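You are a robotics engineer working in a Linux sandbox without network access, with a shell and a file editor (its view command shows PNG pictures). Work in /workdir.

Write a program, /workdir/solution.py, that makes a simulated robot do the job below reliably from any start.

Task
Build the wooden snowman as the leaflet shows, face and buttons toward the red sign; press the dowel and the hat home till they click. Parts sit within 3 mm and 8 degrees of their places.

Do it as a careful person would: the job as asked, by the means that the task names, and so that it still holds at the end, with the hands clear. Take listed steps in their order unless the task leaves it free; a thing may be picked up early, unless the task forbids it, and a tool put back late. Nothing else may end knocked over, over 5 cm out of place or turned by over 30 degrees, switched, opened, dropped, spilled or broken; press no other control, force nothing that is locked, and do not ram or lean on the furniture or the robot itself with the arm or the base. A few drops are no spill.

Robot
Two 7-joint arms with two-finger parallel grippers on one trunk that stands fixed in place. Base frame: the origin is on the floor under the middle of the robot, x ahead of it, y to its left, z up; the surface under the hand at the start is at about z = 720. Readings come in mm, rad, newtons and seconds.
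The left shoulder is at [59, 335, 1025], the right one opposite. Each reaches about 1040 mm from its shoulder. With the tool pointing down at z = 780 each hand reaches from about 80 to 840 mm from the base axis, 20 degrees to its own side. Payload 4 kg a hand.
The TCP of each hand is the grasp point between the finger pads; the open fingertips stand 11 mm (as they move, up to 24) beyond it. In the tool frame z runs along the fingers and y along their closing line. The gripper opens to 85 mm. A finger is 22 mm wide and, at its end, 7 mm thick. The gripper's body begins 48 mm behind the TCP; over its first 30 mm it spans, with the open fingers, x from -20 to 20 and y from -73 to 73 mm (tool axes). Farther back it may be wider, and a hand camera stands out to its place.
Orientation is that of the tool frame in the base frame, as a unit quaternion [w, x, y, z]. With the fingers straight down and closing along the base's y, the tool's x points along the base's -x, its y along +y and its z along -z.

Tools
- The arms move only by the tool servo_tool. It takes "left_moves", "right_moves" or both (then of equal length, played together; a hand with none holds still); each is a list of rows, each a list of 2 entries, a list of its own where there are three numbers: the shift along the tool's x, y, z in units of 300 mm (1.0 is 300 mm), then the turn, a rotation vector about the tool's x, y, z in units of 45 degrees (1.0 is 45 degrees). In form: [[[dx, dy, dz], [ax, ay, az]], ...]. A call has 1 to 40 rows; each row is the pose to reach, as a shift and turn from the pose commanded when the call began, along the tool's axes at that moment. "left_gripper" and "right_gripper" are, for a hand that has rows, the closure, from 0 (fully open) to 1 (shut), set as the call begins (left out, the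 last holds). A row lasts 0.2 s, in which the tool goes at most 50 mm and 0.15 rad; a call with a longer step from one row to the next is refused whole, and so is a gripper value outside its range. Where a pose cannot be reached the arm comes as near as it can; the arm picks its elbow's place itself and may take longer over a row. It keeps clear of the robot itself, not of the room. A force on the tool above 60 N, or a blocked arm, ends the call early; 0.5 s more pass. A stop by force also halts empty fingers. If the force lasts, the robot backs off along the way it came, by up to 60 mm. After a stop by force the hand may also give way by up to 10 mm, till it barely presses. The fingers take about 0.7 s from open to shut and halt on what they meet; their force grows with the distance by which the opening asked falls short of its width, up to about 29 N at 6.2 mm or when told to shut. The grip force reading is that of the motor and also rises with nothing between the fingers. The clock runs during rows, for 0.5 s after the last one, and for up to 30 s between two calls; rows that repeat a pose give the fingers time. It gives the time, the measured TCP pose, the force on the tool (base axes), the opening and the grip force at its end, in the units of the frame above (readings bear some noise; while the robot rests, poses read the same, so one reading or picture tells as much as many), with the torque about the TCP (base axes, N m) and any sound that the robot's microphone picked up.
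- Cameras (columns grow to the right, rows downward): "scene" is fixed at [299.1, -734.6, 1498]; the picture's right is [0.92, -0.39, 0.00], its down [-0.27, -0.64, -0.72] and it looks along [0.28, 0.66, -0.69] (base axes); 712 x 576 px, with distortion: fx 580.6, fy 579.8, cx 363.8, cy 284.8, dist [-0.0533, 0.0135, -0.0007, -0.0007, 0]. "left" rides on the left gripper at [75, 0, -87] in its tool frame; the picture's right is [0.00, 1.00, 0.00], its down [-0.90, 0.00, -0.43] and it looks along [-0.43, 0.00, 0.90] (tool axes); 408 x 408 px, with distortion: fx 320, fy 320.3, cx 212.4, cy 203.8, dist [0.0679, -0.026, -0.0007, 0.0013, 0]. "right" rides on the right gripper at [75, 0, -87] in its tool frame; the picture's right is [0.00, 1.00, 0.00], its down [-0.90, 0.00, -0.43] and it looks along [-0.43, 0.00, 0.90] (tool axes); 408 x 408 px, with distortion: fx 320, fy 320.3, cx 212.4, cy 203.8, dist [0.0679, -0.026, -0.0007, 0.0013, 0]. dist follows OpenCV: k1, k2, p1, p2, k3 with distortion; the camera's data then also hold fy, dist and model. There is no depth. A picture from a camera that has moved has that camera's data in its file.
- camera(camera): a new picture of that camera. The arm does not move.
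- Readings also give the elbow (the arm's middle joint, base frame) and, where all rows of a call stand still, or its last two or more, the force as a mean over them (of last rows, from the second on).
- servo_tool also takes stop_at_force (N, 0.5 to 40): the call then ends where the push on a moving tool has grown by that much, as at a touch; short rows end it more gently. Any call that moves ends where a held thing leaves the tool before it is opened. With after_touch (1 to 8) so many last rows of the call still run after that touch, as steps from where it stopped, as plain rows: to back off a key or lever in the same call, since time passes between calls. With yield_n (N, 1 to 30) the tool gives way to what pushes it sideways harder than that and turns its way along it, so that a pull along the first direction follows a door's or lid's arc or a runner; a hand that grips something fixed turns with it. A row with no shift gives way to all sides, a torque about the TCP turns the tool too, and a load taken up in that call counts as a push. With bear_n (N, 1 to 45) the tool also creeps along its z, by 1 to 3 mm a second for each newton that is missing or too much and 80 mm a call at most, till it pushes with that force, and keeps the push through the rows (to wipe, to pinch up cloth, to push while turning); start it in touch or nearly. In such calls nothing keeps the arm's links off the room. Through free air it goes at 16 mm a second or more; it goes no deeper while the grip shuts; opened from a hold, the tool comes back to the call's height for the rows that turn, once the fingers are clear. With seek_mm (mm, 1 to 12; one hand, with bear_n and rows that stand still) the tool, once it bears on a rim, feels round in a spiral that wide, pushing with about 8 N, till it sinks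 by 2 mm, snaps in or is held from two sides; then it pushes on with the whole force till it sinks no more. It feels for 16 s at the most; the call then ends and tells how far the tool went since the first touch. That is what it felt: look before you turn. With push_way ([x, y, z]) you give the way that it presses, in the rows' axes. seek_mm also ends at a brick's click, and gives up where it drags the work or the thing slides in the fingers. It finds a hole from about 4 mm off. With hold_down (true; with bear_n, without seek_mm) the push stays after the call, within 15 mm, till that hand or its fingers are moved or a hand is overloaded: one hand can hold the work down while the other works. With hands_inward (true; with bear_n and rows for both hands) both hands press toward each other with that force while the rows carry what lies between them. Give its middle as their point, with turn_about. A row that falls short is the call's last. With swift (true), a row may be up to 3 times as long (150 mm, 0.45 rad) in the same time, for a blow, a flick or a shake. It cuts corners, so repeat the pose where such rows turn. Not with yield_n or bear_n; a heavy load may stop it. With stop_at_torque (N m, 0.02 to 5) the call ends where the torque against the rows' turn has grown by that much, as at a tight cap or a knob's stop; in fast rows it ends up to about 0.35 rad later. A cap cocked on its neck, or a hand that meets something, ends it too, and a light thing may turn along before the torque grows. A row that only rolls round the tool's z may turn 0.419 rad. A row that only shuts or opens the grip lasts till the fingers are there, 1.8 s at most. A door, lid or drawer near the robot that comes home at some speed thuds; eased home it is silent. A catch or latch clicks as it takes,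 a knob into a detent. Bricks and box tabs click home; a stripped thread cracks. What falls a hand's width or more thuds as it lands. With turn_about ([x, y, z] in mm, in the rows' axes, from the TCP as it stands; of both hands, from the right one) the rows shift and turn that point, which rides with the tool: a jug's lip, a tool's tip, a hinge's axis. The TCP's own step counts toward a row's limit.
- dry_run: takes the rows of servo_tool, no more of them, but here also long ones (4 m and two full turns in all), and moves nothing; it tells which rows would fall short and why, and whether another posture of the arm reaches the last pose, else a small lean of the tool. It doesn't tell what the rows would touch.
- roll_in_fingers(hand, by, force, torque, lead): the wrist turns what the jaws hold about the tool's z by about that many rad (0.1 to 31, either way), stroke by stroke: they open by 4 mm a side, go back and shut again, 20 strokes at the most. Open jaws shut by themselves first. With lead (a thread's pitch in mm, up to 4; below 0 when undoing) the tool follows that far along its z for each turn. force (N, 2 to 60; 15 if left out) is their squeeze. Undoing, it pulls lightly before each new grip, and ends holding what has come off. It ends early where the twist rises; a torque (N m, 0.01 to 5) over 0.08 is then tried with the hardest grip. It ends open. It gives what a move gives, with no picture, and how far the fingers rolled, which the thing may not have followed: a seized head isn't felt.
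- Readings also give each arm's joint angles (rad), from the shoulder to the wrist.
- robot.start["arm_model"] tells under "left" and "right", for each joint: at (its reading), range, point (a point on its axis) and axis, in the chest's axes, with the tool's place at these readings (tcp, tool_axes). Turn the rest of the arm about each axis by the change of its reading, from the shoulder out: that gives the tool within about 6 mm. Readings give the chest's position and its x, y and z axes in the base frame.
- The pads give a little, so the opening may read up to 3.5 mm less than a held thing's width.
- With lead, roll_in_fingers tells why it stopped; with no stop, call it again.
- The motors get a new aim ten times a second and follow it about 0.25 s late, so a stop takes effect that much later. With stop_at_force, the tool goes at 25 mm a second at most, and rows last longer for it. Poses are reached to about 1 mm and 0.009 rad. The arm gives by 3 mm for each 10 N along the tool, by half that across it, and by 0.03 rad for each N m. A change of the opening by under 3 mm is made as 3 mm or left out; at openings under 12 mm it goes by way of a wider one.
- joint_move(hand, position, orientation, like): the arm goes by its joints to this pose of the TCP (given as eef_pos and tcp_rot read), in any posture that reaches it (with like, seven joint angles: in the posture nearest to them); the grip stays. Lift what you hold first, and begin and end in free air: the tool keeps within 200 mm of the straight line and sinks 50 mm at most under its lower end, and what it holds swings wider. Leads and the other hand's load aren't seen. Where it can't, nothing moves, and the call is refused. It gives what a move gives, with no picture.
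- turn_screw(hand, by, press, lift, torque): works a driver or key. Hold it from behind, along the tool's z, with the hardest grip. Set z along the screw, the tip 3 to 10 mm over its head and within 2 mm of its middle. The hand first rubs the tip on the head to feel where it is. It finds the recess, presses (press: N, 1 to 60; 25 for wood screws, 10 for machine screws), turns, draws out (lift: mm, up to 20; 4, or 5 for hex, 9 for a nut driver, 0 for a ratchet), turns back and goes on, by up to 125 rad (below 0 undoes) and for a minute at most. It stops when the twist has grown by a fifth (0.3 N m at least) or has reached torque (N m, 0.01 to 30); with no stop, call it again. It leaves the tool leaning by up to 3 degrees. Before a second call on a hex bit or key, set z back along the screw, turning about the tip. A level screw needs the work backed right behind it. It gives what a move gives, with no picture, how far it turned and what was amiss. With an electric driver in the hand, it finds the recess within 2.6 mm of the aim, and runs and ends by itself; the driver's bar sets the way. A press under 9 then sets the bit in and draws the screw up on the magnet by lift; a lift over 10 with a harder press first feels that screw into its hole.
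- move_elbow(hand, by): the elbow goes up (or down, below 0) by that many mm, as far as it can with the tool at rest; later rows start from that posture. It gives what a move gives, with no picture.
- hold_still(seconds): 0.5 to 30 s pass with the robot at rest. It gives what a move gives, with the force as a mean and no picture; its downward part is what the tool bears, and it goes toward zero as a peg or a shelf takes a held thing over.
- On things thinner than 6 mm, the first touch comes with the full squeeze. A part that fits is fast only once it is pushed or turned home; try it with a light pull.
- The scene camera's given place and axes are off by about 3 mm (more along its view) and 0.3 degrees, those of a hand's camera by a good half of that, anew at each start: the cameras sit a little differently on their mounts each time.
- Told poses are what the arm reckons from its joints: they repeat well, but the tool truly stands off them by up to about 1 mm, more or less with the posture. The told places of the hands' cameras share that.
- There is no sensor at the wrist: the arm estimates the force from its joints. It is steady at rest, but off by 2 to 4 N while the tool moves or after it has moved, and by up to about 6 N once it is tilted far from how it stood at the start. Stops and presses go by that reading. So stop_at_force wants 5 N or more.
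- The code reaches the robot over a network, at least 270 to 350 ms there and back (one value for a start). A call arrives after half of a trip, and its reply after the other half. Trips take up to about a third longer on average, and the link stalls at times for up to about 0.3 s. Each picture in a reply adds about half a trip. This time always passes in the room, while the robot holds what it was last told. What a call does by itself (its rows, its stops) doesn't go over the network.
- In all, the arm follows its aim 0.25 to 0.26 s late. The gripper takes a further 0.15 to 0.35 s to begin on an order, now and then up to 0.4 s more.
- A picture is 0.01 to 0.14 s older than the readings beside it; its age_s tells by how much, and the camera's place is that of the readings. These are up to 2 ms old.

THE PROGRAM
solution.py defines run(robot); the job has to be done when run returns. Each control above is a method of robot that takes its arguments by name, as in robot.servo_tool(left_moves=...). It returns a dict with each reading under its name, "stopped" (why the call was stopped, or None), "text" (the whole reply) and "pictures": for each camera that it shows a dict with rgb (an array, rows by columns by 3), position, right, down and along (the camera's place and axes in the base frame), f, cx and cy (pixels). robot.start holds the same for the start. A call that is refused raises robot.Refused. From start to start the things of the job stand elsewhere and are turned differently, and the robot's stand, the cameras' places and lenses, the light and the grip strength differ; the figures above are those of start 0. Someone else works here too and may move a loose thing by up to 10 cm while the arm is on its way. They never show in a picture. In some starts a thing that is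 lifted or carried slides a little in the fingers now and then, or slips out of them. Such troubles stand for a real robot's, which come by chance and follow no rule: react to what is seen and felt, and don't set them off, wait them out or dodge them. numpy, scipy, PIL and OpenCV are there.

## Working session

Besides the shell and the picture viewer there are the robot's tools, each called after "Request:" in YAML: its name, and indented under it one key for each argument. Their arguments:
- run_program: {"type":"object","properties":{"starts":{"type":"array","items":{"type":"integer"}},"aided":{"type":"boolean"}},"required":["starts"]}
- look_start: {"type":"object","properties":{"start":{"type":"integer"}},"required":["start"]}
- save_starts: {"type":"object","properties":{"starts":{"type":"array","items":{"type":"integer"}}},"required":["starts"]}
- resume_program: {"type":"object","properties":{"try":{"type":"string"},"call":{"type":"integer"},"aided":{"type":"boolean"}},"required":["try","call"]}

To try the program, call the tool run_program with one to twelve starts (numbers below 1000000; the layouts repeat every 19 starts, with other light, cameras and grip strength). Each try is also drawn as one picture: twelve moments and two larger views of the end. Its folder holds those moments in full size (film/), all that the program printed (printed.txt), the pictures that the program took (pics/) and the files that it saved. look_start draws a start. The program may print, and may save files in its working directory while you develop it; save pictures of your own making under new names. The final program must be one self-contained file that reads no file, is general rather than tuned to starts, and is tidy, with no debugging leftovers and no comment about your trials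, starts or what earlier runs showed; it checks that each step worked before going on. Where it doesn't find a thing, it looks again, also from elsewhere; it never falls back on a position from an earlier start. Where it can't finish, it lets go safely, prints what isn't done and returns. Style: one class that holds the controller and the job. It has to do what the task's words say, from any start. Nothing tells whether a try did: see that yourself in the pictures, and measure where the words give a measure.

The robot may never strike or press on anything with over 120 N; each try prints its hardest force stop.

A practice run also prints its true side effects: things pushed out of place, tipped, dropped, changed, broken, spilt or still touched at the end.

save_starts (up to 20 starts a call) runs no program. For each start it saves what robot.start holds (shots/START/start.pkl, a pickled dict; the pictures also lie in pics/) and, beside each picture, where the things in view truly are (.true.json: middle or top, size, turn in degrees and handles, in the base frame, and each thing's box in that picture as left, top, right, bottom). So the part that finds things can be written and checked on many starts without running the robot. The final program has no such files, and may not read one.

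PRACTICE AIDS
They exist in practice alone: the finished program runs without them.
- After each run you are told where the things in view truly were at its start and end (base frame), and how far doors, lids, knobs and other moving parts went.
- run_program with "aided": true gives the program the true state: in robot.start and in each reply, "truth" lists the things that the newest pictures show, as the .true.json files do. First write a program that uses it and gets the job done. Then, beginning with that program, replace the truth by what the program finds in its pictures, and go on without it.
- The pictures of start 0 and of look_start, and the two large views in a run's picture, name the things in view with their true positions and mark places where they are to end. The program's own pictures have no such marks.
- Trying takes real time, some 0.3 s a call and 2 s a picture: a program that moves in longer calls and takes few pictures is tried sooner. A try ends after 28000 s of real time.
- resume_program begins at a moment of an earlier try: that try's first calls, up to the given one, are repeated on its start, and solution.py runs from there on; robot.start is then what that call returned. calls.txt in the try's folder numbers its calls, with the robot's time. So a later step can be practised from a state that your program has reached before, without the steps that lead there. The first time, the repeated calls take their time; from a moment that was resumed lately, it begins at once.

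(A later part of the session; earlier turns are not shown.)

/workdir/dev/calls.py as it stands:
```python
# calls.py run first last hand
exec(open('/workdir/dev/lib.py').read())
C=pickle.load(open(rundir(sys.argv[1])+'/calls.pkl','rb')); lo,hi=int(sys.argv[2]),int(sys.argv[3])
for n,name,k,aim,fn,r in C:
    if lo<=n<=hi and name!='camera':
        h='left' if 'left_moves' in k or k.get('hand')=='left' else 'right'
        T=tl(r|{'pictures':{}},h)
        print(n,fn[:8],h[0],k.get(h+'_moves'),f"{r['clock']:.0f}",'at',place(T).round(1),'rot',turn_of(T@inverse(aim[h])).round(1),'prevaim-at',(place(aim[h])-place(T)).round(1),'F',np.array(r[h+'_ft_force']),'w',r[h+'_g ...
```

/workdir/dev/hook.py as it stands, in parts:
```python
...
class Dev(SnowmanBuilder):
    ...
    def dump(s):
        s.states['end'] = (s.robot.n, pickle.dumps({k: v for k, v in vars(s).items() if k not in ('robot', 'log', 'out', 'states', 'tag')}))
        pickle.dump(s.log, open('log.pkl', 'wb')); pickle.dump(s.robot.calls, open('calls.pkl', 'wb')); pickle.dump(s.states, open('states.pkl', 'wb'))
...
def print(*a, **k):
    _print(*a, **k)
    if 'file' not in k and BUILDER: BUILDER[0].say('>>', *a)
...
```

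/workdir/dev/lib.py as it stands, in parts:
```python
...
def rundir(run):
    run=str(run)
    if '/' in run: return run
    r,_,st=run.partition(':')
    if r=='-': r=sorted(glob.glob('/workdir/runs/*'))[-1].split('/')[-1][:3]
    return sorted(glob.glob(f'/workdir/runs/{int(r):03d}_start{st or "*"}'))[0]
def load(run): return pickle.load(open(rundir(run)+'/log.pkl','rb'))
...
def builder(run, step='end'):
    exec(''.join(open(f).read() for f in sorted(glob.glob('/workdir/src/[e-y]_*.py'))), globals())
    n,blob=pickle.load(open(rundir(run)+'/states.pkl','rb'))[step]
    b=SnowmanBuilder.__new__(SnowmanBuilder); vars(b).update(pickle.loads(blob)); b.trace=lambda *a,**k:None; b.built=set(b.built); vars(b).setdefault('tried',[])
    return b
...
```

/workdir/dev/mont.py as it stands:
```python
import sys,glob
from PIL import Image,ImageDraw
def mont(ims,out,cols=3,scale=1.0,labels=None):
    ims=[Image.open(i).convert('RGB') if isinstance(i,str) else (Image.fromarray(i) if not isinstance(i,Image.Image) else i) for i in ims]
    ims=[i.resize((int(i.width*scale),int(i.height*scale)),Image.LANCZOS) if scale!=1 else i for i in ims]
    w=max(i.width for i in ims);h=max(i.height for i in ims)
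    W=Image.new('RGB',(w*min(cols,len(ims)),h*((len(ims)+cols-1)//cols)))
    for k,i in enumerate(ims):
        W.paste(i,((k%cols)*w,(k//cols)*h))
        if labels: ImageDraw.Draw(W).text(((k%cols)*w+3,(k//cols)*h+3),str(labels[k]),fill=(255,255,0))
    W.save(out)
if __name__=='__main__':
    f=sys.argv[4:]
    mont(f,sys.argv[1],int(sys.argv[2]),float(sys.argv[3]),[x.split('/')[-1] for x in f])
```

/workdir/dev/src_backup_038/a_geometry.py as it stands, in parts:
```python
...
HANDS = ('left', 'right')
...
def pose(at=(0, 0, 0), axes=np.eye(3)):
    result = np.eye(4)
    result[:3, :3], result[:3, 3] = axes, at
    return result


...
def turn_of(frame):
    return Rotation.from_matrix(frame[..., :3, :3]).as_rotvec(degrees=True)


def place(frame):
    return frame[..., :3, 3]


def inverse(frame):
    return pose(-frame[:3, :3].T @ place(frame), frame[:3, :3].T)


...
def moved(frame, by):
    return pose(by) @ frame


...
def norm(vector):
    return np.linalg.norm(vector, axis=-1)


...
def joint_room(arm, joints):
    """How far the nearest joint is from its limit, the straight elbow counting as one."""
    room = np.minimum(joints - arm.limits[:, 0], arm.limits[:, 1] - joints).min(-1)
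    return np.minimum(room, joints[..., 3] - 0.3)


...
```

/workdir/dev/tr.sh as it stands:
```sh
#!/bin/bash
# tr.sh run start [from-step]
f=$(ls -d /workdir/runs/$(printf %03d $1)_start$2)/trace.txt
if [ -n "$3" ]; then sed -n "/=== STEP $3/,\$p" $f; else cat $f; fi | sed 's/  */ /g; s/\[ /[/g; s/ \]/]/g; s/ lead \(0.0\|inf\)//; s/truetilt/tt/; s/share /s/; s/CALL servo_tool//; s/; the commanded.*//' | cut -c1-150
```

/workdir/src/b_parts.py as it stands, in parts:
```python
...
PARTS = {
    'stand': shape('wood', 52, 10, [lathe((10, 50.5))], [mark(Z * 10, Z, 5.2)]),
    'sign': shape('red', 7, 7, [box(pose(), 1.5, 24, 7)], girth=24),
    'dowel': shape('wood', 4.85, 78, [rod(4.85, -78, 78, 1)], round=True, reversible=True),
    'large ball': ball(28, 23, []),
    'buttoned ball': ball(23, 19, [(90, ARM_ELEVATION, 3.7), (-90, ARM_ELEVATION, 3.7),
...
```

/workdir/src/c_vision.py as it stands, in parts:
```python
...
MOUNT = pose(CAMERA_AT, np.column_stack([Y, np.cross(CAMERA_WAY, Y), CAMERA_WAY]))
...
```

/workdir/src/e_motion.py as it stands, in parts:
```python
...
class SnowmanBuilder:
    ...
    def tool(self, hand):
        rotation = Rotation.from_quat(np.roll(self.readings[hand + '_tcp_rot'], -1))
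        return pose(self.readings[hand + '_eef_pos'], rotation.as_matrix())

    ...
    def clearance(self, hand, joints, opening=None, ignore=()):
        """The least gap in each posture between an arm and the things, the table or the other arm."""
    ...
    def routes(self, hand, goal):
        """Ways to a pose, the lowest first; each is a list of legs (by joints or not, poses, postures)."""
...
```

```bash
cd /workdir && cat > dev/t_a.py <<'EOF'
exec(open('/workdir/dev/lib.py').read())
b=builder('41:33')
print({h:(place(b.tool(h)).round(), b.joints(h)) for h in HANDS}, b.arms['right'].limits)
hand='right'; print('room', joint_room(b.arms[hand], b.joints(hand)), 'clear', b.clearance(hand,b.joints(hand)))
goal=moved(b.aim[hand],np.array([-200,-100,30]))
for height,legs in b.routes(hand,goal):
    joints=np.vstack([l[2] for l in legs]); print(height,len(legs),b.clearance(hand,joints).round(0))
print(place(b.leaflet), b.where['stand'][:3,3])
for n,name,kw,aim,fn,r in pickle.load(open(rundir('41:33')+'/calls.pkl','rb'))[-9:]:
    if name!='camera': print(n,fn,kw,np.array(r['right_joint angles']),np.array(r['right_eef_pos']))
EOF
python dev/t_a.py
```

```text
{'left': (array([ 430.,  430., 1000.]), array([-0.16,  0.23,  0.13,  1.76, -0.03,  1.16, -0.74])), 'right': (array([731., -33., 776.]), array([ 0.3 ,  1.24, -0.55,  0.7 ,  0.66,  1.16, -0.78]))} [[-3.05  3.05]
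 [-2.2   2.2 ]
 [-3.05  3.05]
 [ 0.03  2.53]
 [-3.05  3.05]
 [-2.04  2.04]
 [-3.05  3.05]]
room 0.40499999999999997 clear 15.794629266595841
0 1 [ 15.  -8. -34. -28. -14.  -1.  16.  25.  43.  43.]
846.2425990815817 1 [19. 34. 46. 23. -3. -4. -4.  7. 33. 60. 76. 59. 43.]
970.0 1 [ 10.  15.  10.   5.  -4.   9.  32.  57.  68.  84. 105. 128. 153. 178. 204. 218. 195. 172. 148. 125.  99.  71.  43.]
970.0 3 [ 10.  15.  10.   5.  -4.   9.  32.  57.  57.  61.  64.  68.  73.  77.  82.  87.  92.  98. 103. 108. 114. 120. 126. 132. 138. 144. 151. 157. 164. 171. 178. 185. 192. 200. 207. 215. 221. 218. 195.
 172. 148. 125.  99.  71.  43.]
1060.0 1 [ 15.  22.  23.  20.   8.  18.  43.  69.  95. 121. 147. 151. 160. 173. 189. 206. 226. 247. 269. 246. 224. 204. 185. 169. 149. 124.  97.  70.  43.]
1060.0 3 [ 15.  22.  23.  20.   8.  18.  43.  69.  95. 121. 147. 147. 150. 154. 158. 161. 165. 169. 173. 176. 180. 184. 188. 192. 196. 200. 205. 209. 213. 218. 222. 226. 231. 235. 240. 244. 249. 254. 259.
 264. 269. 246. 224. 204. 185. 169. 149. 124.  97.  70.  43.]
[825.05   3.5  720.  ] [646.13 -64.95 736.  ]
213 take {'right_moves': 6, 'right_gripper': 0.3411764705882353} [-0.02  1.04 -0.95  0.81 -2.63 -1.15  0.38] [735.  -30.4 972.1]
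214 take {'hand': 'right', 'position': [722.9589604899617, -32.87359377171856, 970.0], 'orientation': [0.003249293745763585, 0.995502148067053, -0.03713959746617384, 0.08709515247180938], 'like': [0.378163069143458, 1.1066412623514934, -0.5704339782008068, 0.33332676522922544, 0.6156602652429114, 1.6072171251523597, -0.6221924623799091]} [ 0.38  1.09 -0.53  0.36  0.58  1.59 -0.63] [722.6 -32.7 970.3]
215 take {'right_moves': 5, 'right_gripper': 0.3411764705882353} [ 0.3   1.19 -0.53  0.74  0.64  1.18 -0.78] [723.  -33.  800.5]
217 take {'right_moves': 5} [ 0.3   1.25 -0.51  0.73  0.64  1.12 -0.78] [729.7 -33.  759.4]
218 push {'right_moves': 2} [ 0.3   1.26 -0.51  0.72  0.64  1.12 -0.78] [731.1 -33.9 754.4]
219 push {'right_moves': 2} [ 0.3   1.26 -0.51  0.72  0.64  1.11 -0.78] [731.1 -33.8 751.1]
220 grip {'right_moves': 2, 'right_gripper': 0.5823529411764705} [ 0.3   1.26 -0.51  0.72  0.64  1.11 -0.78] [731.2 -33.6 751.4]
221 carry {'right_moves': 4} [ 0.3   1.24 -0.55  0.7   0.66  1.16 -0.78] [731.2 -33.2 776.1]
```

```bash
cd /workdir && for d in runs/03[6-9]* runs/04*; do grep -H "see_host dowel" $d/trace.txt | sed 's/runs.//; s/.trace.txt//; s/  */ /g; s/\[ /[/g' ; done | awk '{for(i=1;i<=NF;i++) if($i=="share") s=$(i+1); if (s<0.85) print}' | cut -c1-170; echo; cat runs/03[6-9]*/trace.txt runs/04*/trace.txt | grep -c "see_host dowel"; echo; for d in runs/03[6-9]* runs/04*; do grep -H -B1 "watch " $d/trace.txt | grep see_load | sed 's/runs.//; s/.trace.txt//; s/  */ /g; s/\[ /[/g; s/lead 0.0//' ; done | awk '{for(i=1;i<=NF;i++) if($i=="share") s=$(i+1); if (s<0.8) print}' | cut -c1-170
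```

```text
041_start29:[196 428s] see_host dowel l 1 [647.9 -62.2 809.9] az -5.4 tilt 1.9 share 0.65 lead 0.0 err [5.9 4.8 -0.1] yaw -29.4 truetilt 1
041_start30:[145 307s] see_host dowel l 1 [596.8 -64.5 810. ] az -0.0 tilt 1.1 share 0.62 lead 0.0 err [-1.2 -0.5 -0. ] yaw 89.0 truetilt 1
041_start33:[176 372s] see_host dowel l 1 [652.6 -60.8 810. ] az -0.2 tilt 0.4 share 0.57 lead 0.0 err [6.6 4.2 -0. ] yaw -0.2 truetilt 0

73

036_start2-[82 827s] see_load nose r 1 [544.6 -63.2 855.5] az -6.0 tilt 88.1 share 0.71  err [-0.4 -0.2 0.5] yaw -0.5 truetilt 61
040_start34-[191 774s] see_load nose l 1 [542.8 -14.9 854.1] az -74.2 tilt 89.8 share 0.71  err [0.8 -0.9 0.1] yaw 0.0 truetilt 61
041_start23-[480 1025s] see_load right twig l 1 [647.1 -176.9 839.3] az 92.4 tilt 64.9 share 0.78  err [0.1 -0.9 0.3] yaw -0.2 truetilt 25
041_start25-[359 764s] see_load nose r 1 [560.6 38.9 840.4] az -171.9 tilt 99.0 share 0.55  err [17.6 5.9 -15.6] yaw 21.8 truetilt 61
041_start25-[422 903s] see_load nose r 1 [544.5 30.4 851.7] az 22.6 tilt 87.9 share 0.72  err [0.5 -3.6 -2.3] yaw -3.6 truetilt 116
041_start25-[523 1101s] see_load nose l 1 [544.8 46.1 854.2] az 55.3 tilt 89.4 share 0.75  err [-0.2 -0.9 0.2] yaw 1.9 truetilt 69
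041_start26-[343 738s] see_load nose l 1 [527.1 -16. 851.6] az 9.4 tilt 75.1 share 0.70  err [-16.9 2. -3.4] yaw 27.6 truetilt 61
041_start26-[407 882s] see_load nose r 1 [525.7 -35.3 857.6] az -2.1 tilt 78.1 share 0.77  err [-19.3 -7.3 3.6] yaw -19.3 truetilt 121
041_start26-[459 970s] see_load nose r 1 [544.2 -34.6 853.3] az -112.5 tilt 90.6 share 0.53  err [-17.8 -15.6 -1.7] yaw -33.5 truetilt 124
041_start35-[408 892s] see_load nose l 1 [544.6 -113.2 854.9] az -77.1 tilt 89.8 share 0.78  err [-0.4 -1.2 0.9] yaw -1.0 truetilt 127
041_start35-[505 1122s] see_load nose l 1 [545. -112.8 854.6] az -129.9 tilt 91.2 share 0.76  err [-1. -0.8 1.6] yaw -2.6 truetilt 127
```

```bash
cd /workdir && cat runs/03[6-9]*/trace.txt runs/04*/trace.txt | grep -B0 -A2 "see_load" | grep -B1 "see_host stand" | grep "see_load" | sed 's/  */ /g' | awk '{n=$4; if(n=="left"||n=="right") n="twig"; for(i=1;i<=NF;i++) if($i=="share") s[n]=s[n]" "$(i+1)} END{for(k in s) print k, s[k]}'
cat > dev/t_slide.py <<'EOF'
exec(open('/workdir/dev/lib.py').read())
for d in sorted(glob.glob('/workdir/runs/0[34]*')):
    if int(d.split('/')[-1][:3])<33: continue
    try: L=load(d)
    except Exception as ex: continue
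    for e in L:
        if e['tag'] in('sight','set_down') and e['fits'] and e['held'][e['hand']]:
            g=e['held'][e['hand']]['grip']; s=inverse(e['tool'])@e['fits'][0][1]
            dp=place(s)-place(g); dr=turn_of(s@inverse(g))
            if norm(dp)>2.0 or norm(dr)>4: print(d[-11:],e['n'],e['tag'],e['fits'][0][0],dp.round(1),dr.round(1),f"{e['fits'][0][2]:.2f}")
EOF
python dev/t_slide.py
```

```text
scarf  0.87 0.84 0.81 0.82 0.80 0.84 0.71 0.70 0.78 0.81 0.83 0.89
crown  0.97 1.00 0.98 0.98 0.93 1.00 0.89 1.00 0.98 1.00 1.00 0.98 0.98 0.98 0.96
twig  1.00 0.94 0.81 0.97 0.97 0.92 0.82 0.84 1.00 0.71 0.77 0.97 0.81 1.00 0.94 0.87
dowel  0.99 1.00 1.00 1.00 0.98 0.84 0.97 0.99 0.72 0.80 0.99 1.00
buttoned  0.92 0.95 0.91 0.94 0.96 0.95 0.92 0.98 0.92 0.94 0.91 0.90
nose  0.94 0.94 0.89 0.92 0.94 0.81 0.91 0.93 0.95 0.38 0.46 0.29 0.40 0.24 0.37 0.45 0.64 1.00 0.82 1.00 1.00 0.88 0.91 0.97 0.82 0.91 0.97 1.00 0.97 0.97 1.00 1.00 0.94 0.86 0.72 0.88 0.83 0.88 0.94 1.00
large  0.99 0.99 0.99 0.99 1.00 0.99 1.00 0.97 0.96 1.00 0.87 0.99
head  0.91 1.00 0.93 0.85 0.87 0.94 0.86 0.99 1.00 0.97 0.98
brim  0.80 0.72 0.86 0.86 0.76 0.76 0.84 0.84 0.82 0.82 0.89
041_start26 515 set_down nose [-0.   0.8 -0. ] [-0.   0.  -4.5] 0.25
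041_start26 539 sight nose [0. 0. 0.] [-0.5 -0.  -4.3] 0.37
041_start30 182 sight scarf [-0.2  0.5 -2.6] [-1.   0.3  1. ] 0.71
041_start30 239 sight head [ 0.7  0.1 -0.7] [ 0.7  4.3 -0.8] 0.86
```

```bash
cd /workdir && cat > dev/t_dowel.py <<'EOF'
exec(open('/workdir/dev/lib.py').read())
import os
if not os.path.exists('/workdir/dev/dowels.pkl') or len(sys.argv)>1:
    D=[]
    for d in sorted(glob.glob('/workdir/runs/0[3-9]*')):
        try: L=load(d)
        except Exception: continue
        for e in L:
            if e['tag'] in ('sight','hover','insert') and any(f[0]=='dowel' for f in e['fits'][1:]): D.append((d[-11:],e))
    pickle.dump(D,open('/workdir/dev/dowels.pkl','wb'))
D=pickle.load(open('/workdir/dev/dowels.pkl','rb')); print(len(D))
for d,e in D:
    f=[f for f in e['fits'][1:] if f[0]=='dowel'][0]; st=[f for f in e['fits'] if f[0]=='stand']
    prior=place(e['where']['dowel']@pose(Z*78)); top=place(f[1]@pose(Z*78)); s=place(st[0][1]) if st else place(e['where']['stand'])
    print(d,e['n'],e['fits'][0][0][:5],f'{f[2]:.2f}','prior',(prior-place(e['where']['stand']))[:2].round(1),'seen',(top-s)[:2].round(1), 'eye', (place(e['tool']@MOUNT)-top).round())
EOF
python dev/t_dowel.py 1 | awk 'NR==1 || $4<0.93'; python dev/t_dowel.py | tail -40
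```

```text
105
039_start19 386 brim 0.88 prior [-0.8  1.5] seen [-1.  -0.3] eye [ 19. -46. 130.]
039_start20 248 brim 0.90 prior [0.1 0.7] seen [0.5 1. ] eye [ 47.  20. 130.]
039_start22 181 scarf 0.00 prior [ 0.2 -0.7] seen [ 5.4 -1. ] eye [ 19.  -6. 159.]
039_start22 205 scarf 0.88 prior [ 0.2 -0.7] seen [0.8 0.8] eye [ 17.  42. 122.]
039_start24 158 butto 0.83 prior [-1.6 -1.8] seen [-1.2 -1. ] eye [-25.  -1. 151.]
039_start24 266 brim 0.81 prior [-0.5  0.5] seen [-0.7 -0.1] eye [ 40.  38. 131.]
039_start27 247 brim 0.82 prior [-0.   0.7] seen [-0.8 -0. ] eye [-60.   4. 131.]
041_start21 253 brim 0.88 prior [-0.3  1.4] seen [ 1.2 -0.6] eye [ 39. -35. 130.]
041_start23 191 scarf 0.92 prior [-0.8  0.4] seen [ 0.7 -0.1] eye [-97.  18. 119.]
041_start26 139 butto 0.91 prior [-0.4  0.7] seen [ 0.9 -1.2] eye [-26.   2. 152.]
041_start26 246 brim 0.90 prior [4.3 0.9] seen [0.3 0.3] eye [ 31. -52. 132.]
041_start29 141 butto 0.91 prior [-0.7  0.9] seen [-1.5  5. ] eye [-15. -15. 151.]
041_start29 196 scarf 0.65 prior [-1.   5.1] seen [6. 7.] eye [ 15.  20. 134.]
041_start30 145 butto 0.62 prior [-2.3 -2.1] seen [-0.4 -0.3] eye [-23.  -5. 152.]
041_start31 178 scarf 0.88 prior [-1.6  0.1] seen [-1.1 -0.1] eye [-51.   6. 121.]
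041_start33 176 scarf 0.57 prior [-1.1 -0.4] seen [5.9 3.9] eye [ 18.  13. 132.]
041_start35 284 crown 0.89 prior [0.6 0.2] seen [ 1.6 -0.9] eye [-53.  30. 122.]
041_start28 258 brim 0.94 prior [-0.3 -0.2] seen [-0.2  0.1] eye [ -0. -51. 131.]
041_start28 289 crown 1.00 prior [-0.2  0.1] seen [ 0.3 -0.3] eye [ 36.  40. 122.]
041_start29 106 large 1.00 prior [0.3 0.2] seen [-0.7  0.9] eye [-104.   36.  146.]
041_start29 141 butto 0.91 prior [-0.7  0.9] seen [-1.5  5. ] eye [-15. -15. 151.]
041_start29 196 scarf 0.65 prior [-1.   5.1] seen [6. 7.] eye [ 15.  20. 134.]
041_start30 106 large 1.00 prior [-0.8 -0.5] seen [-2.3 -2.1] eye [-102.  -34.  145.]
041_start30 145 butto 0.62 prior [-2.3 -2.1] seen [-0.4 -0.3] eye [-23.  -5. 152.]
041_start30 182 scarf 0.96 prior [-0.4 -0.3] seen [0.7 0.3] eye [ 44.  19. 148.]
041_start30 239 head 1.00 prior [0.7 0.4] seen [-0.1 -0.6] eye [-50. -26. 149.]
041_start30 274 brim 0.94 prior [-0.1 -0.6] seen [ 0.8 -0.3] eye [-54.  29. 131.]
041_start30 311 crown 1.00 prior [ 0.8 -0.3] seen [-0.3  0.1] eye [-37.  41. 122.]
041_start30 324 crown 1.00 prior [-0.3  0.1] seen [-0.1 -0.6] eye [-38.  41. 122.]
041_start30 337 crown 1.00 prior [-0.1 -0.6] seen [-0.4 -1.4] eye [-37.  41. 123.]
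041_start31 100 large 1.00 prior [-1.3 -0.2] seen [-0.7  0.3] eye [-105.  -37.  145.]
041_start31 140 butto 1.00 prior [-0.7  0.3] seen [-1.6  0.1] eye [-42. -85.  76.]
041_start31 178 scarf 0.88 prior [-1.6  0.1] seen [-1.1 -0.1] eye [-51.   6. 121.]
041_start31 214 head 1.00 prior [-1.1 -0.1] seen [-1.3 -0. ] eye [ 62.  -1. 144.]
041_start31 249 brim 1.00 prior [-1.3 -0. ] seen [-0.2  0.1] eye [ 46.  19. 130.]
041_start31 284 crown 1.00 prior [-0.2  0.1] seen [ 0.6 -0.4] eye [-61.  19. 142.]
041_start32 112 large 1.00 prior [-0.7 -0.3] seen [-0.6  0.7] eye [-92. -61. 146.]
041_start32 150 butto 1.00 prior [-0.6  0.7] seen [-1.   0.3] eye [-23.   4. 151.]
041_start32 188 scarf 1.00 prior [-1.1  0.3] seen [-0.2  0.1] eye [ 13.  17. 139.]
041_start32 231 head 0.97 prior [-0.2  0.1] seen [ 0.9 -0.5] eye [ 36. -53. 142.]
041_start32 269 brim 0.94 prior [ 0.9 -0.5] seen [0.5 0.3] eye [ 38.  41. 131.]
041_start32 300 crown 0.97 prior [0.5 0.3] seen [-0.1  0.8] eye [-40.  36. 122.]
041_start33 106 large 1.00 prior [-0.6 -0.4] seen [-1.3 -0.2] eye [-103.   60.  145.]
041_start33 142 butto 1.00 prior [-1.3 -0.3] seen [-1.1 -0.4] eye [-24.  -4. 151.]
041_start33 176 scarf 0.57 prior [-1.1 -0.4] seen [5.9 3.9] eye [ 18.  13. 132.]
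041_start35 104 large 1.00 prior [-1.3 -1.3] seen [-1.9 -1.6] eye [-105.   37.  145.]
041_start35 143 butto 1.00 prior [-1.9 -1.6] seen [ 0.6 -1.7] eye [  5.  18. 151.]
041_start35 181 scarf 0.97 prior [ 0.6 -1.7] seen [-0.1  0. ] eye [ 51.  16. 142.]
041_start35 220 head 1.00 prior [-0.1  0. ] seen [ 0.9 -0.5] eye [ 51. -37. 144.]
041_start35 253 brim 0.94 prior [ 0.9 -0.5] seen [0.6 0.2] eye [ 49. -19. 131.]
041_start35 284 crown 0.89 prior [0.6 0.2] seen [ 1.6 -0.9] eye [-53.  30. 122.]
041_start36 107 large 1.00 prior [-1.  -0.2] seen [-2.1 -0.2] eye [-104.  -36.  146.]
041_start36 145 butto 1.00 prior [-2.1 -0.2] seen [-0.9 -0.3] eye [-22.   7. 151.]
041_start36 185 scarf 0.97 prior [-0.9 -0.3] seen [ 0.2 -0.8] eye [ 50.  19. 141.]
041_start36 238 head 1.00 prior [ 0.2 -0.8] seen [0.8 1.6] eye [ 40.  39. 144.]
041_start36 272 brim 0.94 prior [0.8 1.6] seen [0.3 0.5] eye [-59.   6. 131.]
041_start36 304 crown 1.00 prior [0.3 0.5] seen [0.3 0.5] eye [-20. -60. 143.]
```

```bash
cd /workdir && dev/tr.sh 41 32 nose | head -40; dev/tr.sh 41 30 crown | head -64; dev/tr.sh 41 23 scarf | head -12
```

```text
[323 673s] === STEP nose
[325 678s] inspect nose l 1 [585.6 155. 742.3] az -164.2 tilt 90.3 s0.99 err [0.6 0. 0.3] yaw 0.2 tt 0
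[327 682s] inspect nose l 2 [585.5 154.9 742.1] az -10.5 tilt 89.5 s0.99 err [0.5 -0.1 0.1] yaw -0.1 tt 0
[327 682s] PLAN nose right cost 68 pick az -0 tilt 45 camaz 180 put az -0 tilt 45 camaz 180 [540. 20. 731.] yaw 0 grip [12.1 0. 17.3]
[332 699s] take nose r 1 [585.2 155.7 742.] az -0.2 tilt 90.0 s1.00 err [0.2 0.7 0.] yaw -0.2 tt 0
[338 710s] >> nose: the fingers missed the nose
[342 717s] inspect nose l 1 [585.8 155.6 742.7] az 176.6 tilt 90.0 s0.95 err [0.8 0.6 0.7] yaw 0.0 tt 0
[344 721s] inspect nose l 2 [585.6 155.4 741.8] az 28.5 tilt 89.8 s0.94 err [0.6 0.4 -0.2] yaw -0.0 tt 0
[344 721s] PLAN nose right cost 68 pick az -0 tilt 45 camaz -0 put az -0 tilt 45 camaz 0 [540. 20. 731.] yaw 0 grip [-12.1 -0. 17.3]
[348 735s] take nose r 1 [587. 154.8 742.] az 0.0 tilt 90.0 s1.00 err [2. -0.2 -0.] yaw 0.0 tt 0
[355 746s] see_load nose r 1 [539.7 19.4 757.] az -0.4 tilt 90.0 s0.94 err [1.7 -0.6 -0.] yaw 0.0 tt 0
[365 766s] inspect nose l 1 [537.4 20.7 731.2] az 175.7 tilt 93.5 s0.98 err [-0.6 0.7 -0.8] yaw 0.6 tt 0
[367 770s] inspect nose l 2 [538.5 21.1 732.4] az -175.7 tilt 90.7 s0.97 err [0.5 1.1 0.4] yaw 0.0 tt 0
[367 770s] PLAN nose right cost 31 pick az 1 tilt 5 camaz -179 put az 83 tilt 60 camaz 174 [619. -114. 854.] yaw -92 grip [-8.8 0. 21.9]
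[372 794s] take nose r 1 [539. 21. 731.5] az -179.3 tilt 90.0 s0.96 err [1. 1. -0.5] yaw -0.3 tt 0
[379 805s] >> REFUSED joint_move it found no way there; nothing moved
[381 807s] >> REFUSED joint_move it found no way there; nothing moved
[385 827s] see_load nose r 1 [645.1 -149.6 853.8] az 161.7 tilt 90.8 s0.86 err [2.1 0.4 0.8] yaw 0.7 tt 62
[385 827s] see_host stand r 1 [646.8 -114.6 736.] az 179.6 tilt 0.0 s1.00 err [1.8 0.4 0.] yaw -0.4 tt 0
[385 827s] see_host head r 1 [647.3 -112.7 854.1] az 179.2 tilt 0.7 s0.91 err [2.3 2.3 0.1] yaw -1.8 tt 0
[389 840s] see_load nose l 1 [594.4 -111.1 853.7] az -14.6 tilt 88.3 s0.88 err [0.4 1.9 0.7] yaw 2.1 tt 63
[389 840s] watch head l 1 [644.4 -112.7 853.9] az 179.2 tilt 0.6 s0.87 err [-0.6 2.3 -0.1] yaw -1.8 tt 0
[399 860s] pushed crown short 1.6 clicks 2
[405 868s] pushed nose short -6.8 clicks 2
[409 873s] pushed nose short -9.7 clicks 2
[416 887s] inspect nose r 1 [615.8 -112.4 853.3] az -156.5 tilt 91.1 s1.00 err [2.8 2.6 0.3] yaw 3.6 tt 61
[420 899s] inspect nose r 2 [614.5 -114.4 854.4] az 169.4 tilt 92.9 s0.97 err [1.5 0.6 1.4] yaw 0.6 tt 61
[425 914s] pushed nose short 64.4 clicks 2
[429 921s] inspect nose r 1 [614.8 -116.2 854.2] az -161.4 tilt 91.3 s1.00 err [0.8 2.8 -0.8] yaw -6.3 tt 79
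[433 932s] inspect nose r 2 [615. -118.3 855.2] az -2.9 tilt 88.0 s1.00 err [1. 0.7 0.2] yaw 0.4 tt 79
[433 932s] === DONE nose
[433 932s] === STEP left twig
[435 937s] inspect left twig l 1 [565.4 248.1 742.8] az -27.0 tilt 89.3 s0.77 err [0.4 1.1 0.8] yaw -0.0 tt 0
[437 940s] inspect left twig l 2 [565.3 247.8 742.6] az 31.5 tilt 90.2 s0.86 err [0.3 0.8 0.6] yaw 0.1 tt 0
[437 940s] PLAN left twig left cost 23 pick az -90 tilt 62 camaz -90 put az -91 tilt 37 camaz -91 [648. -78. 828.] yaw -91 grip [-8. 0. 22.8]
[439 946s] take left twig l 1 [565. 247.5 742.] az 90.1 tilt 90.0 s0.80 err [-0. 0.5 -0.] yaw 0.1 tt 0
[446 958s] see_load left twig l 1 [648.6 -44.2 838.8] az -90.7 tilt 64.9 s0.81 err [0.6 0.8 -0.2] yaw 0.0 tt 25
[446 958s] see_host stand l 1 [643.8 -114.7 736.] az 179.6 tilt 0.0 s0.99 err [0.8 0.3 0.] yaw 1.6 tt 0
[446 958s] see_host buttoned ball l 1 [642.4 -114.5 811.] az -173.7 tilt 0.5 s0.94 err [0.4 0.5 -0.] yaw -0.7 tt 0
[449 967s] see_load left twig r 1 [635.8 -55.8 841.3] az -84.9 tilt 64.8 s0.96 err [0.8 -0.8 1.3] yaw 0.6 tt 25
[295 612s] === STEP crown
[297 618s] inspect crown r 1 [592.3 -369.2 738.9] az -0.5 tilt 0.8 s0.97 err [-0.7 0.8 -0.1] yaw 113.5 tt 0
[301 628s] inspect crown r 2 [592.8 -369.9 739.8] az 1.2 tilt 2.1 s0.95 err [-0.2 0.1 0.8] yaw 115.2 tt 0
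[301 628s] PLAN crown right cost 23 pick az 125 tilt 0 camaz -59 put az 120 tilt 0 camaz 120 [597. -64. 888.] yaw -180 grip [-0. 0. 12.]
[303 637s] take crown r 1 [593. -370.3 739.] az 1.1 tilt 0.0 s1.00 err [0. -0.3 0.] yaw 115.1 tt 0
[311 652s] see_load crown r 1 [597.4 -88.4 911.4] az -179.9 tilt 0.8 s0.98 err [0.4 0.6 0.4] yaw 115.1 tt 0
[311 652s] see_host stand r 1 [596.7 -63.8 736.] az -179.9 tilt 0.0 s1.00 err [-0.3 1.2 -0.] yaw 0.1 tt 0
[311 652s] see_host dowel r 1 [596. -63.5 810.] az 0.0 tilt 0.3 s1.00 err [-1. 1.5 -0.] yaw 90.0 tt 0
[321 666s] pushed crown short 5.7 clicks 1
[324 669s] see_load crown r 1 [596.4 -88.2 910.5] az -179.7 tilt 0.3 s1.00 err [0.4 -0.2 0.5] yaw 115.3 tt 1
[324 669s] see_host stand r 1 [597.1 -63.9 736.] az -179.9 tilt 0.0 s1.00 err [0.1 1.1 -0.] yaw 0.1 tt 0
[324 669s] see_host dowel r 1 [597.1 -64.5 810.] az 0.0 tilt 0.1 s1.00 err [0.1 0.5 -0.] yaw 90.0 tt 0
[334 682s] pushed crown short 5.3 clicks 1
[337 686s] see_load crown r 1 [597.1 -89.5 910.9] az -179.8 tilt 0.3 s1.00 err [1.1 -0.5 -0.1] yaw 115.2 tt 1
[337 686s] see_host stand r 1 [597.4 -64.2 736.] az -179.9 tilt 0.0 s1.00 err [0.4 0.8 -0.] yaw 0.1 tt 0
[337 686s] see_host dowel r 1 [597.1 -65.3 810.] az -0.0 tilt 0.2 s1.00 err [0.1 -0.3 -0.] yaw 90.0 tt 1
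[346 697s] pushed crown short -0.6 clicks 1
[351 702s]  None ['heard: snap']
[352 705s] pushed crown short -12.9 clicks 2
[356 712s] inspect crown r 1 [598.8 -65.2 888.4] az -179.4 tilt 2.4 s0.93 err [1.8 -1.2 -0.6] yaw 115.6 tt 0
[358 719s] inspect crown r 2 [596. -63.5 889.4] az -178.2 tilt 1.2 s0.88 err [-1. 0.5 0.4] yaw 116.8 tt 0
[358 719s] === DONE crown
[358 719s] === STEP nose
[360 723s] inspect nose l 1 [535.1 204.7 743.5] az -177.9 tilt 91.9 s0.97 err [0.1 -0.3 1.5] yaw 1.4 tt 0
[362 727s] inspect nose l 2 [535. 203.9 742.1] az 57.0 tilt 89.8 s0.98 err [0. -1.1 0.1] yaw 0.2 tt 0
[362 727s] PLAN nose right cost 72 pick az 0 tilt 45 camaz -180 put az -0 tilt 45 camaz 180 [500. 80. 731.] yaw 0 grip [12.1 0. 17.3]
[365 736s] >> REFUSED joint_move it found no way there; nothing moved
[365 736s] >> nose: there is no free way to the nose
[371 751s] inspect nose l 1 [535.2 204.3 743.] az 120.4 tilt 90.1 s0.98 err [0.2 -0.7 1.] yaw 0.3 tt 0
[373 755s] inspect nose l 2 [535. 204. 742.4] az 106.4 tilt 90.2 s0.98 err [0. -1. 0.4] yaw 0.3 tt 0
[373 755s] PLAN nose right cost 72 pick az 0 tilt 45 camaz 0 put az -0 tilt 45 camaz 0 [500. 80. 731.] yaw 0 grip [-12.1 -0. 17.3]
[376 766s] take nose r 1 [535.8 205. 742.] az -179.8 tilt 90.0 s1.00 err [0.8 0. -0.] yaw 0.2 tt 0
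[383 776s] see_load nose r 1 [499.9 80.1 756.4] az -179.6 tilt 90.0 s0.91 err [0.9 0.1 -0.6] yaw 0.6 tt 0
[393 798s] inspect nose l 1 [499.3 78.8 731.7] az -4.7 tilt 89.5 s0.98 err [0.3 -1.2 0.7] yaw -0.7 tt 0
[395 802s] inspect nose l 2 [499.2 78.8 731.8] az 36.5 tilt 89.9 s0.99 err [0.2 -1.2 0.8] yaw -0.4 tt 0
[395 802s] PLAN nose right cost 34 pick az -0 tilt 5 camaz 180 put az 86 tilt 60 camaz 177 [571. -66. 854.] yaw -89 grip [-8.8 0. 21.9]
[402 828s] take nose r 1 [499.6 79.9 731.5] az -0.2 tilt 90.0 s1.00 err [0.6 -0.1 0.5] yaw -0.2 tt 0
[409 839s] >> REFUSED joint_move it found no way there; nothing moved
[411 841s] >> REFUSED joint_move it found no way there; nothing moved
[413 844s] >> REFUSED joint_move it found no way there; nothing moved
[417 864s] see_load nose r 1 [596.9 -102.1 853.7] az -176.6 tilt 90.3 s1.00 err [-0.1 0.9 -0.3] yaw 0.3 tt 57
[417 864s] see_host stand r 1 [596.5 -64.5 736.] az -179.1 tilt 0.0 s1.00 err [-0.5 -0.5 -0.] yaw 0.9 tt 0
[417 864s] see_host head r 1 [597.1 -64.5 854.] az 179.2 tilt 0.6 s0.90 err [-0.9 0.5 -0.] yaw -0.8 tt 0
[420 873s] see_load nose l 1 [545.5 -64.1 853.9] az -99.8 tilt 90.1 s1.00 err [-0.5 -0.1 -0.1] yaw -0.6 tt 57
[420 873s] watch head l 1 [596.6 -64.5 853.8] az 179.2 tilt 0.6 s0.87 err [-1.4 0.5 -0.2] yaw -0.8 tt 0
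[434 895s] pushed crown short 0.5 clicks 2
[440 903s] pushed nose short -6.6 clicks 2
[443 907s] pushed nose short -13.2 clicks 2
[450 921s] inspect nose r 1 [570.7 -63.2 853.6] az -26.1 tilt 89.3 s0.98 err [0.7 0.8 -0.4] yaw 0.0 tt 60
[454 934s] inspect nose r 2 [570.7 -63.4 853.8] az -36.9 tilt 89.2 s1.00 err [0.7 0.6 -0.2] yaw -0.1 tt 60
[459 951s] pushed nose short 65.5 clicks 2
[463 958s] inspect nose r 1 [570.8 -63.3 853.9] az -21.5 tilt 88.7 s1.00 err [-0.2 0.7 -0.1] yaw -0.7 tt 60
[467 970s] inspect nose r 2 [570.9 -63.5 854.] az -48.0 tilt 88.2 s0.99 err [-0.1 0.5 -0.] yaw -0.5 tt 60
[467 970s] === DONE nose
[467 970s] === STEP left twig
[469 974s] inspect left twig l 1 [515. 296.9 742.4] az 134.5 tilt 90.1 s0.83 err [-0. -0.1 0.4] yaw -0.1 tt 0
[471 978s] inspect left twig l 2 [514.7 296.3 742.] az 145.4 tilt 90.8 s0.87 err [-0.3 -0.7 -0.] yaw 0.2 tt 0
[471 978s] PLAN left twig left cost 25 pick az -90 tilt 62 camaz -90 put az -89 tilt 37 camaz -89 [597. -29. 828.] yaw -89 grip [-8. 0. 22.8]
[473 986s] take left twig l 1 [514.6 296.7 742.] az 89.9 tilt 90.0 s0.91 err [-0.4 -0.3 0.] yaw -0.1 tt 0
[480 998s] see_load left twig l 1 [597.1 5.6 838.7] az -89.9 tilt 65.1 s0.77 err [-0.9 -0.4 0.7] yaw -0.8 tt 25
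[480 998s] see_host stand l 1 [595.8 -65. 736.] az -179.1 tilt 0.0 s1.00 err [-1.2 0. 0.] yaw 0.9 tt 0
[480 998s] see_host buttoned ball l 1 [596.7 -64.8 811.] az 178.6 tilt 0.5 s0.98 err [-0.3 -0.8 0.] yaw 0.6 tt 0
[483 1006s] see_load left twig r 1 [598.2 -2.7 839.9] az -91.6 tilt 65.4 s1.00 err [-0.8 1.3 -0.1] yaw -0.4 tt 25
[483 1006s] watch buttoned ball r 1 [596.7 -63. 811.2] az 178.6 tilt 0.6 s0.97 err [-0.3 1. 0.2] yaw 0.6 tt 0
[162 346s] === STEP scarf
[164 350s] inspect scarf l 1 [517.1 290.8 729.6] az -104.1 tilt 2.2 s0.98 err [1.1 -5.2 -0.4] yaw 0.9 tt 0
[166 354s] inspect scarf l 2 [517. 290.9 729.7] az -103.9 tilt 1.7 s0.93 err [1. -5.1 -0.3] yaw 1.1 tt 0
[166 354s] PLAN scarf left cost 64 pick az 81 tilt 15 camaz 81 put az 4 tilt 15 camaz 4 [645. -115. 834.] yaw 179 grip [-5. 0. 21.]
[169 366s] take scarf l 1 [517.5 290.7 729.8] az -104.0 tilt 0.0 s0.90 err [1.5 -5.3 -0.2] yaw 1.0 tt 0
[173 372s]  stopped in row 2 (left hand): the held thing left the tool
[175 378s] >> scarf: the fingers missed the scarf
[179 385s] inspect scarf l 1 [517.3 290.9 729.6] az -105.3 tilt 2.7 s0.89 err [1.3 -5.1 -0.4] yaw -0.3 tt 0
[181 389s] inspect scarf l 2 [517.3 291.2 730.1] az -105.0 tilt 1.8 s0.87 err [1.3 -4.8 0.1] yaw 0.0 tt 0
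[181 389s] PLAN scarf left cost 74 pick az 80 tilt 15 camaz -100 put az 5 tilt 15 camaz -175 [645. -115. 834.] yaw 180 grip [5. 0. 21.]
[183 395s] take scarf l 1 [517. 290.8 729.8] az -105.1 tilt 0.0 s0.95 err [1. -5.2 -0.2] yaw -0.1 tt 0
[187 400s]  stopped in row 2 (left hand): the held thing left the tool
```

```bash
cd /workdir && cat runs/04*/trace.txt runs/039*/trace.txt | grep "see_host\|watch" | sed 's/  */ /g' | awk '{n=$3"-"$4; for(i=1;i<=NF;i++) if($i=="share") s[n]=s[n]" "$(i+1)} END{for(k in s) if (k!~/dowel/) print k, s[k]}' | cut -c1-420; cat runs/04*/trace.txt runs/039*/trace.txt | grep -B1 "pushed scarf short -\?[0-9]\.[0-9] " | grep see_load | sed 's/  */ /g' | cut -c1-150
```

```text
watch-head  0.89 0.81 0.86 0.88 0.87 0.73 0.82 0.70 0.63 0.83 0.87 0.84 0.83 0.82 0.76 0.89 0.87 0.85 0.88 0.89 0.87 0.84 0.87 0.81 0.49 0.51 0.55 0.84
watch-buttoned  0.90 0.94 0.90 0.90 0.93 0.91 0.95 0.91 0.92 0.97 0.97 0.82 0.95 0.87 0.91 0.94 0.94 0.95 0.95 0.86 0.88 0.89 0.91 0.91
see_host-buttoned  0.94 0.95 0.97 0.93 0.98 0.94 0.98 0.94 1.00 0.98 0.98 0.99 0.94 0.94 1.00 0.93
see_host-head  0.94 0.89 0.90 0.89 0.88 0.34 0.57 0.81 0.52 0.38 0.55 0.37 0.42 0.37 0.38 0.43 0.34 0.35 0.39 0.31 0.38 0.42 0.29 0.29 0.46 0.27 0.96 0.90 0.95 0.97 0.95 0.96 0.98 0.91 0.94 0.96 0.97 0.98 0.91 0.91
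see_host-stand  1.00 1.00 1.00 1.00 1.00 1.00 1.00 1.00 1.00 0.00 1.00 0.96 1.00 0.97 1.00 1.00 1.00 1.00 1.00 0.00 1.00 1.00 1.00 1.00 1.00 1.00 1.00 1.00 1.00 1.00 1.00 0.98 1.00 0.98 1.00 1.00 1.00 1.00 1.00 1.00 1.00 1.00 0.00 1.00 0.98 1.00 0.98 1.00 1.00 1.00 1.00 1.00 1.00 1.00 1.00 1.00 1.00 1.00 1.00 1.00 1.00 1.00 1.00 1.00 1.00 1.00 1.00 0.95 0.00 1.00 1.00 1.00 1.00 0.98 1.00 1.00 1.00 0.99 0.00 1.00 1.00
[192 409s] see_load scarf l 1 [594.5 -63.5 885.8] az -179.9 tilt 0.2 share 0.76 lead 0.0 err [-4.5 -2.5 -0.2] yaw 0.1 truetilt 5
[201 426s] see_load scarf l 1 [ 644.6 -115.8 885.2] az 178.8 tilt 0.3 share 0.90 lead 0.0 err [-5.4 -2.8 0.2] yaw 0.8 truetilt 2
[196 429s] see_load scarf l 1 [595.5 36.8 885.3] az 179.7 tilt 4.1 share 0.77 lead 0.0 err [-4.5 -2.2 1.3] yaw -0.3 truetilt 6
[182 389s] see_load scarf l 1 [598.5 -15.5 887.1] az 179.0 tilt 4.4 share 0.74 lead 0.0 err [-4.5 -2.5 1.1] yaw -0.0 truetilt 8
[194 408s] see_load scarf l 1 [595.3 -66.1 886.5] az -179.7 tilt 1.6 share 0.91 lead 0.0 err [-4.7 -2.1 0.5] yaw 0.3 truetilt 3
[207 442s] see_load scarf l 1 [647.2 -59.6 887.8] az 172.0 tilt 2.7 share 0.52 lead 0.0 err [-4.8 -1.6 5.8] yaw -15.0 truetilt 51
[192 397s] see_load scarf l 1 [597.1 -65.7 886.6] az 178.4 tilt 2.5 share 0.89 lead 0.0 err [-5.9 -3.7 0.6] yaw -0.6 truetilt 7
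[188 396s] see_load scarf r 1 [ 592.6 -114.8 886.4] az 179.7 tilt 1.7 share 0.83 lead 0.0 err [-4.4 -1.8 -0.6] yaw -0.3 truetilt 3
[198 425s] see_load scarf l 1 [ 645.3 -114.2 885.5] az -179.3 tilt 1.1 share 0.86 lead 0.0 err [-4.7 -2.2 0.5] yaw 0.7 truetilt 1
[187 386s] see_load scarf l 1 [652.2 -60.6 886.9] az 175.1 tilt 26.9 share 0.81 lead 0.0 err [-4.8 -2.6 1.9] yaw -5.9 truetilt 32
[191 404s] see_load scarf r 1 [ 597.1 -114.3 887. ] az 177.9 tilt 4.5 share 0.81 lead 0.0 err [-3.9 -2.3 2. ] yaw -0.1 truetilt 7
[195 411s] see_load scarf l 1 [595.6 -64.4 886.5] az 178.8 tilt 3.0 share 0.80 lead 0.0 err [-4.4 -2.4 0.5] yaw -0.2 truetilt 7
[246 541s] see_load scarf l 1 [595.5 -63.2 886.5] az 178.7 tilt 4.2 share 0.74 lead 0.0 err [-4.5 -2.2 1.5] yaw -0.3 truetilt 7
[189 398s] see_load scarf l 1 [595.8 -64.9 885.7] az -179.3 tilt 0.9 share 0.92 lead 0.0 err [-5.2 -2.9 -0.3] yaw -0.3 truetilt 3
[216 436s] see_load scarf r 1 [ 646.9 -114.3 886.7] az -179.1 tilt 1.6 share 0.85 lead 0.0 err [-4.1 -3.3 0.7] yaw -0.1 truetilt 3
[205 421s] see_load scarf l 1 [595.9 -63.7 886.9] az 179.9 tilt 1.9 share 0.95 lead 0.0 err [-5.1 -2.7 -0.1] yaw -0.1 truetilt 4
[183 375s] see_load scarf l 1 [597.3 -63.6 885.2] az -177.8 tilt 0.3 share 0.89 lead 0.0 err [-4.7 -2.6 -0.8] yaw 0.2 truetilt 0
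[187 382s] see_load scarf r 1 [595.1 -14.4 885.4] az 179.2 tilt 0.7 share 0.84 lead 0.0 err [-5.9 -2.4 -0.6] yaw 0.2 truetilt 2
```

```bash
cd /workdir && python dev/calls.py 41:32 333 338; python dev/calls.py 41:32 349 353; python dev/calls.py 41:23 170 175;  python dev/calls.py 41:23 184 190; cat > dev/t_w.py <<'EOF'
exec(open('/workdir/dev/lib.py').read())
import collections
W=collections.defaultdict(list)
for d in sorted(glob.glob('/workdir/runs/0[3-9]*')):
    if int(d.split('/')[-1][:3])<39: continue
    seen=set()
    for e in load(d):
        for h,l in e['held'].items():
            if l and (k:=(l['name'],l['width'],round(l['taken_at'][0,3]))) not in seen:
                seen.add(k); W[l['name']].append(l['width'])
for k,v in W.items(): print(k,PARTS[k].width,sorted(v))
EOF
python dev/t_w.py
```

```text
333 take r 5 702 at [575.2 155.5 769.2] rot [ 0.1 -0.1 -0.1] prevaim-at [-28.8  -0.5  28.9] F [ 0.8 -0.9  0.7] w 24.4 0.1
334 push r 2 703 at [578.4 155.6 765.4] rot [ 0.1 -0.1 -0. ] prevaim-at [-3.3  0.1  3.7] F [ 1.3 -0.8  0.1] w 24.4 0.1
335 push r 2 704 at [581.5 155.7 762.7] rot [ 0.1 -0.1 -0. ] prevaim-at [-2.9  0.2  2.8] F [ 0.9 -1.9 -0.4] w 24.4 0.1
336 grip r 2 706 at [581.2 154.8 762.3] rot [-0.  -0.1 -0.1] prevaim-at [0.6 1.1 0.2] F [-0.9 -5.2 -1.2] w 17.5 41.8
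337 draw_bac r 2 708 at [581.9 155.9 762.6] rot [-0.  -0.1 -0.1] prevaim-at [-0.1 -0.  -0.1] F [1.  0.9 0.5] w 24.4 0.0
338 draw_bac r 5 710 at [550.1 156.  794.5] rot [ 0.1 -0.1 -0. ] prevaim-at [ 31.7  -0.1 -32. ] F [ 0.8 -0.6 -0.2] w 24.4 0.1
349 take r 5 737 at [577.6 154.7 768.8] rot [ 0.1 -0.   0.1] prevaim-at [-31.    0.7  29.3] F [-0.6 -2.  -0.4] w 25.1 0.0
350 push r 2 738 at [580.4 154.9 765.4] rot [ 0.1 -0.   0. ] prevaim-at [-3.4 -0.1  3.7] F [-0.5 -0.9  0.1] w 25.1 0.1
351 push r 2 740 at [582.7 154.4 761.8] rot [ 0.1 -0.   0. ] prevaim-at [-2.4  0.6  3.6] F [-0.8  0.   0.5] w 25.1 0.1
352 grip r 2 742 at [582.7 154.5 762.2] rot [ 0.1 -0.   0.1] prevaim-at [0.6 0.1 0.2] F [-1.6 -0.4  0.5] w 10.6 41.6
353 carry r 4 743 at [583.4 154.9 787.7] rot [ 0.1 -0.   0.1] prevaim-at [ -0.1  -0.3 -25.3] F [ 1.4 -1.7 -1.2] w 10.6 41.5
170 take l 5 369 at [517.2 287.7 760. ] rot [0. 0. 0.] prevaim-at [ -2.3 -10.2  39.8] F [ 0.1  2.1 -0.7] w 56.0 0.1
171 push l 2 370 at [517.  288.9 755.7] rot [0.  0.  0.1] prevaim-at [ 0.  -1.1  4.4] F [0.  2.6 0.3] w 56.0 0.1
172 push l 2 372 at [516.8 290.3 750.7] rot [0.  0.  0.1] prevaim-at [ 0.2 -1.1  4.6] F [-0.8  2.3  1.4] w 56.0 0.0
173 grip l 2 374 at [516.9 290.3 751. ] rot [-0. -0.  0.] prevaim-at [ 0.2  0.2 -0.2] F [-0.8  2.5  1.3] w 45.5 0.0
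174 draw_bac l 2 376 at [516.9 290.3 751.1] rot [0. 0. 0.] prevaim-at [ 0.   0.  -0.1] F [-0.7  2.3  1.3] w 56.0 0.0
175 draw_bac l 5 378 at [514.8 279.  794.8] rot [0. 0. 0.] prevaim-at [  2.1  11.3 -43.8] F [ 0.   2.1 -0.8] w 56.0 0.1
184 take l 5 398 at [516.5 288.1 760.2] rot [ 0.2 -0.2  0.1] prevaim-at [ -1.6 -10.2  39.6] F [-0.5  2.5 -0.3] w 56.0 0.1
185 push l 2 399 at [516.8 289.  755.6] rot [ 0.2 -0.2  0.2] prevaim-at [-0.3 -1.1  4.5] F [-0.7  2.3  1.1] w 56.0 0.0
186 push l 2 400 at [517.5 290.1 750.9] rot [ 0.2 -0.2  0.2] prevaim-at [-0.7 -1.1  4.4] F [-0.7  2.6 -0.1] w 56.0 0.0
187 grip l 2 403 at [516.9 290.  751.1] rot [ 0.1 -0.2  0.2] prevaim-at [-0.   0.3 -0.3] F [-2.1  2.2  1.7] w 36.5 1.8
188 carry l 4 405 at [516.7 290.3 775. ] rot [0. 0. 0.] prevaim-at [  0.2  -0.3 -23.9] F [-2.   1.7  0.7] w 36.5 1.2
189 <genexpr r 16 409 at [ 429.6 -429.2 1000.8] rot [  8.6  32.1 -92.3] prevaim-at [ 162.7  274.6 -149.8] F [ 1.2  0.2 -1. ] w 85.2 0.1
190 go l 18 414 at [643.3 -90.1 942. ] rot [ -0.2   0.2 -75.1] prevaim-at [-126.4  380.1 -165.9] F [-1.7  2.3 -1. ] w 36.5 1.5
dowel 9.7 [9.5, 9.5, 9.5, 9.5, 9.6, 9.6, 9.6, 9.6, 9.6, 9.6, 9.6, 9.9, 9.9, 9.9, 10.0, 10.0, 10.1, 10.1]
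large ball 56 [54.7, 54.8, 54.8, 54.8, 54.8, 55.0, 55.1, 55.2, 55.2, 55.4, 55.4, 55.5, 55.5, 55.5, 55.6, 55.7, 55.7, 55.8]
buttoned ball 46 [45.1, 45.1, 45.2, 45.2, 45.2, 45.2, 45.2, 45.2, 45.2, 45.2, 45.3, 45.4, 45.4, 45.5, 45.5, 45.6, 45.6, 45.6]
scarf 36.5 [34.8, 34.9, 34.9, 35.5, 35.5, 35.5, 35.6, 35.6, 36.0, 36.0, 36.0, 36.0, 36.0, 36.0, 36.0, 36.1, 36.1, 36.5, 36.7]
head 38 [37.1, 37.1, 37.1, 37.1, 37.1, 37.2, 37.2, 37.2, 37.2, 37.2, 37.2, 37.2, 37.2, 37.2, 37.2, 37.3, 37.5, 37.6, 37.6, 37.7]
brim 46 [45.1, 45.1, 45.2, 45.2, 45.2, 45.2, 45.2, 45.2, 45.2, 45.4, 45.5, 45.5, 45.5, 45.6, 45.6]
crown 29.6 [28.7, 28.8, 28.8, 28.8, 28.8, 28.8, 28.8, 28.8, 28.8, 28.8, 28.8, 28.8, 28.9, 29.2, 29.3]
nose 11.0 [10.2, 10.3, 10.4, 10.4, 10.4, 10.4, 10.4, 10.4, 10.4, 10.5, 10.5, 10.5, 10.5, 10.5, 10.5, 10.6, 10.7, 10.7, 10.8, 10.8, 10.8, 10.8, 10.8, 10.8, 10.8, 10.8, 10.8, 10.8, 10.8, 10.8, 10.8, 10.8, 10.8, 10.8, 10.8, 10.8, 10.9, 10.9, 10.9, 10.9]
left twig 6.5 [6.7, 6.7, 6.7, 6.7, 6.8, 6.8, 6.8, 6.8, 6.8, 6.8, 6.8, 6.9]
right twig 6.5 [6.7, 6.7, 6.7, 6.7, 6.8, 6.8, 6.8, 6.8, 6.8, 6.8, 6.8, 6.9]
```

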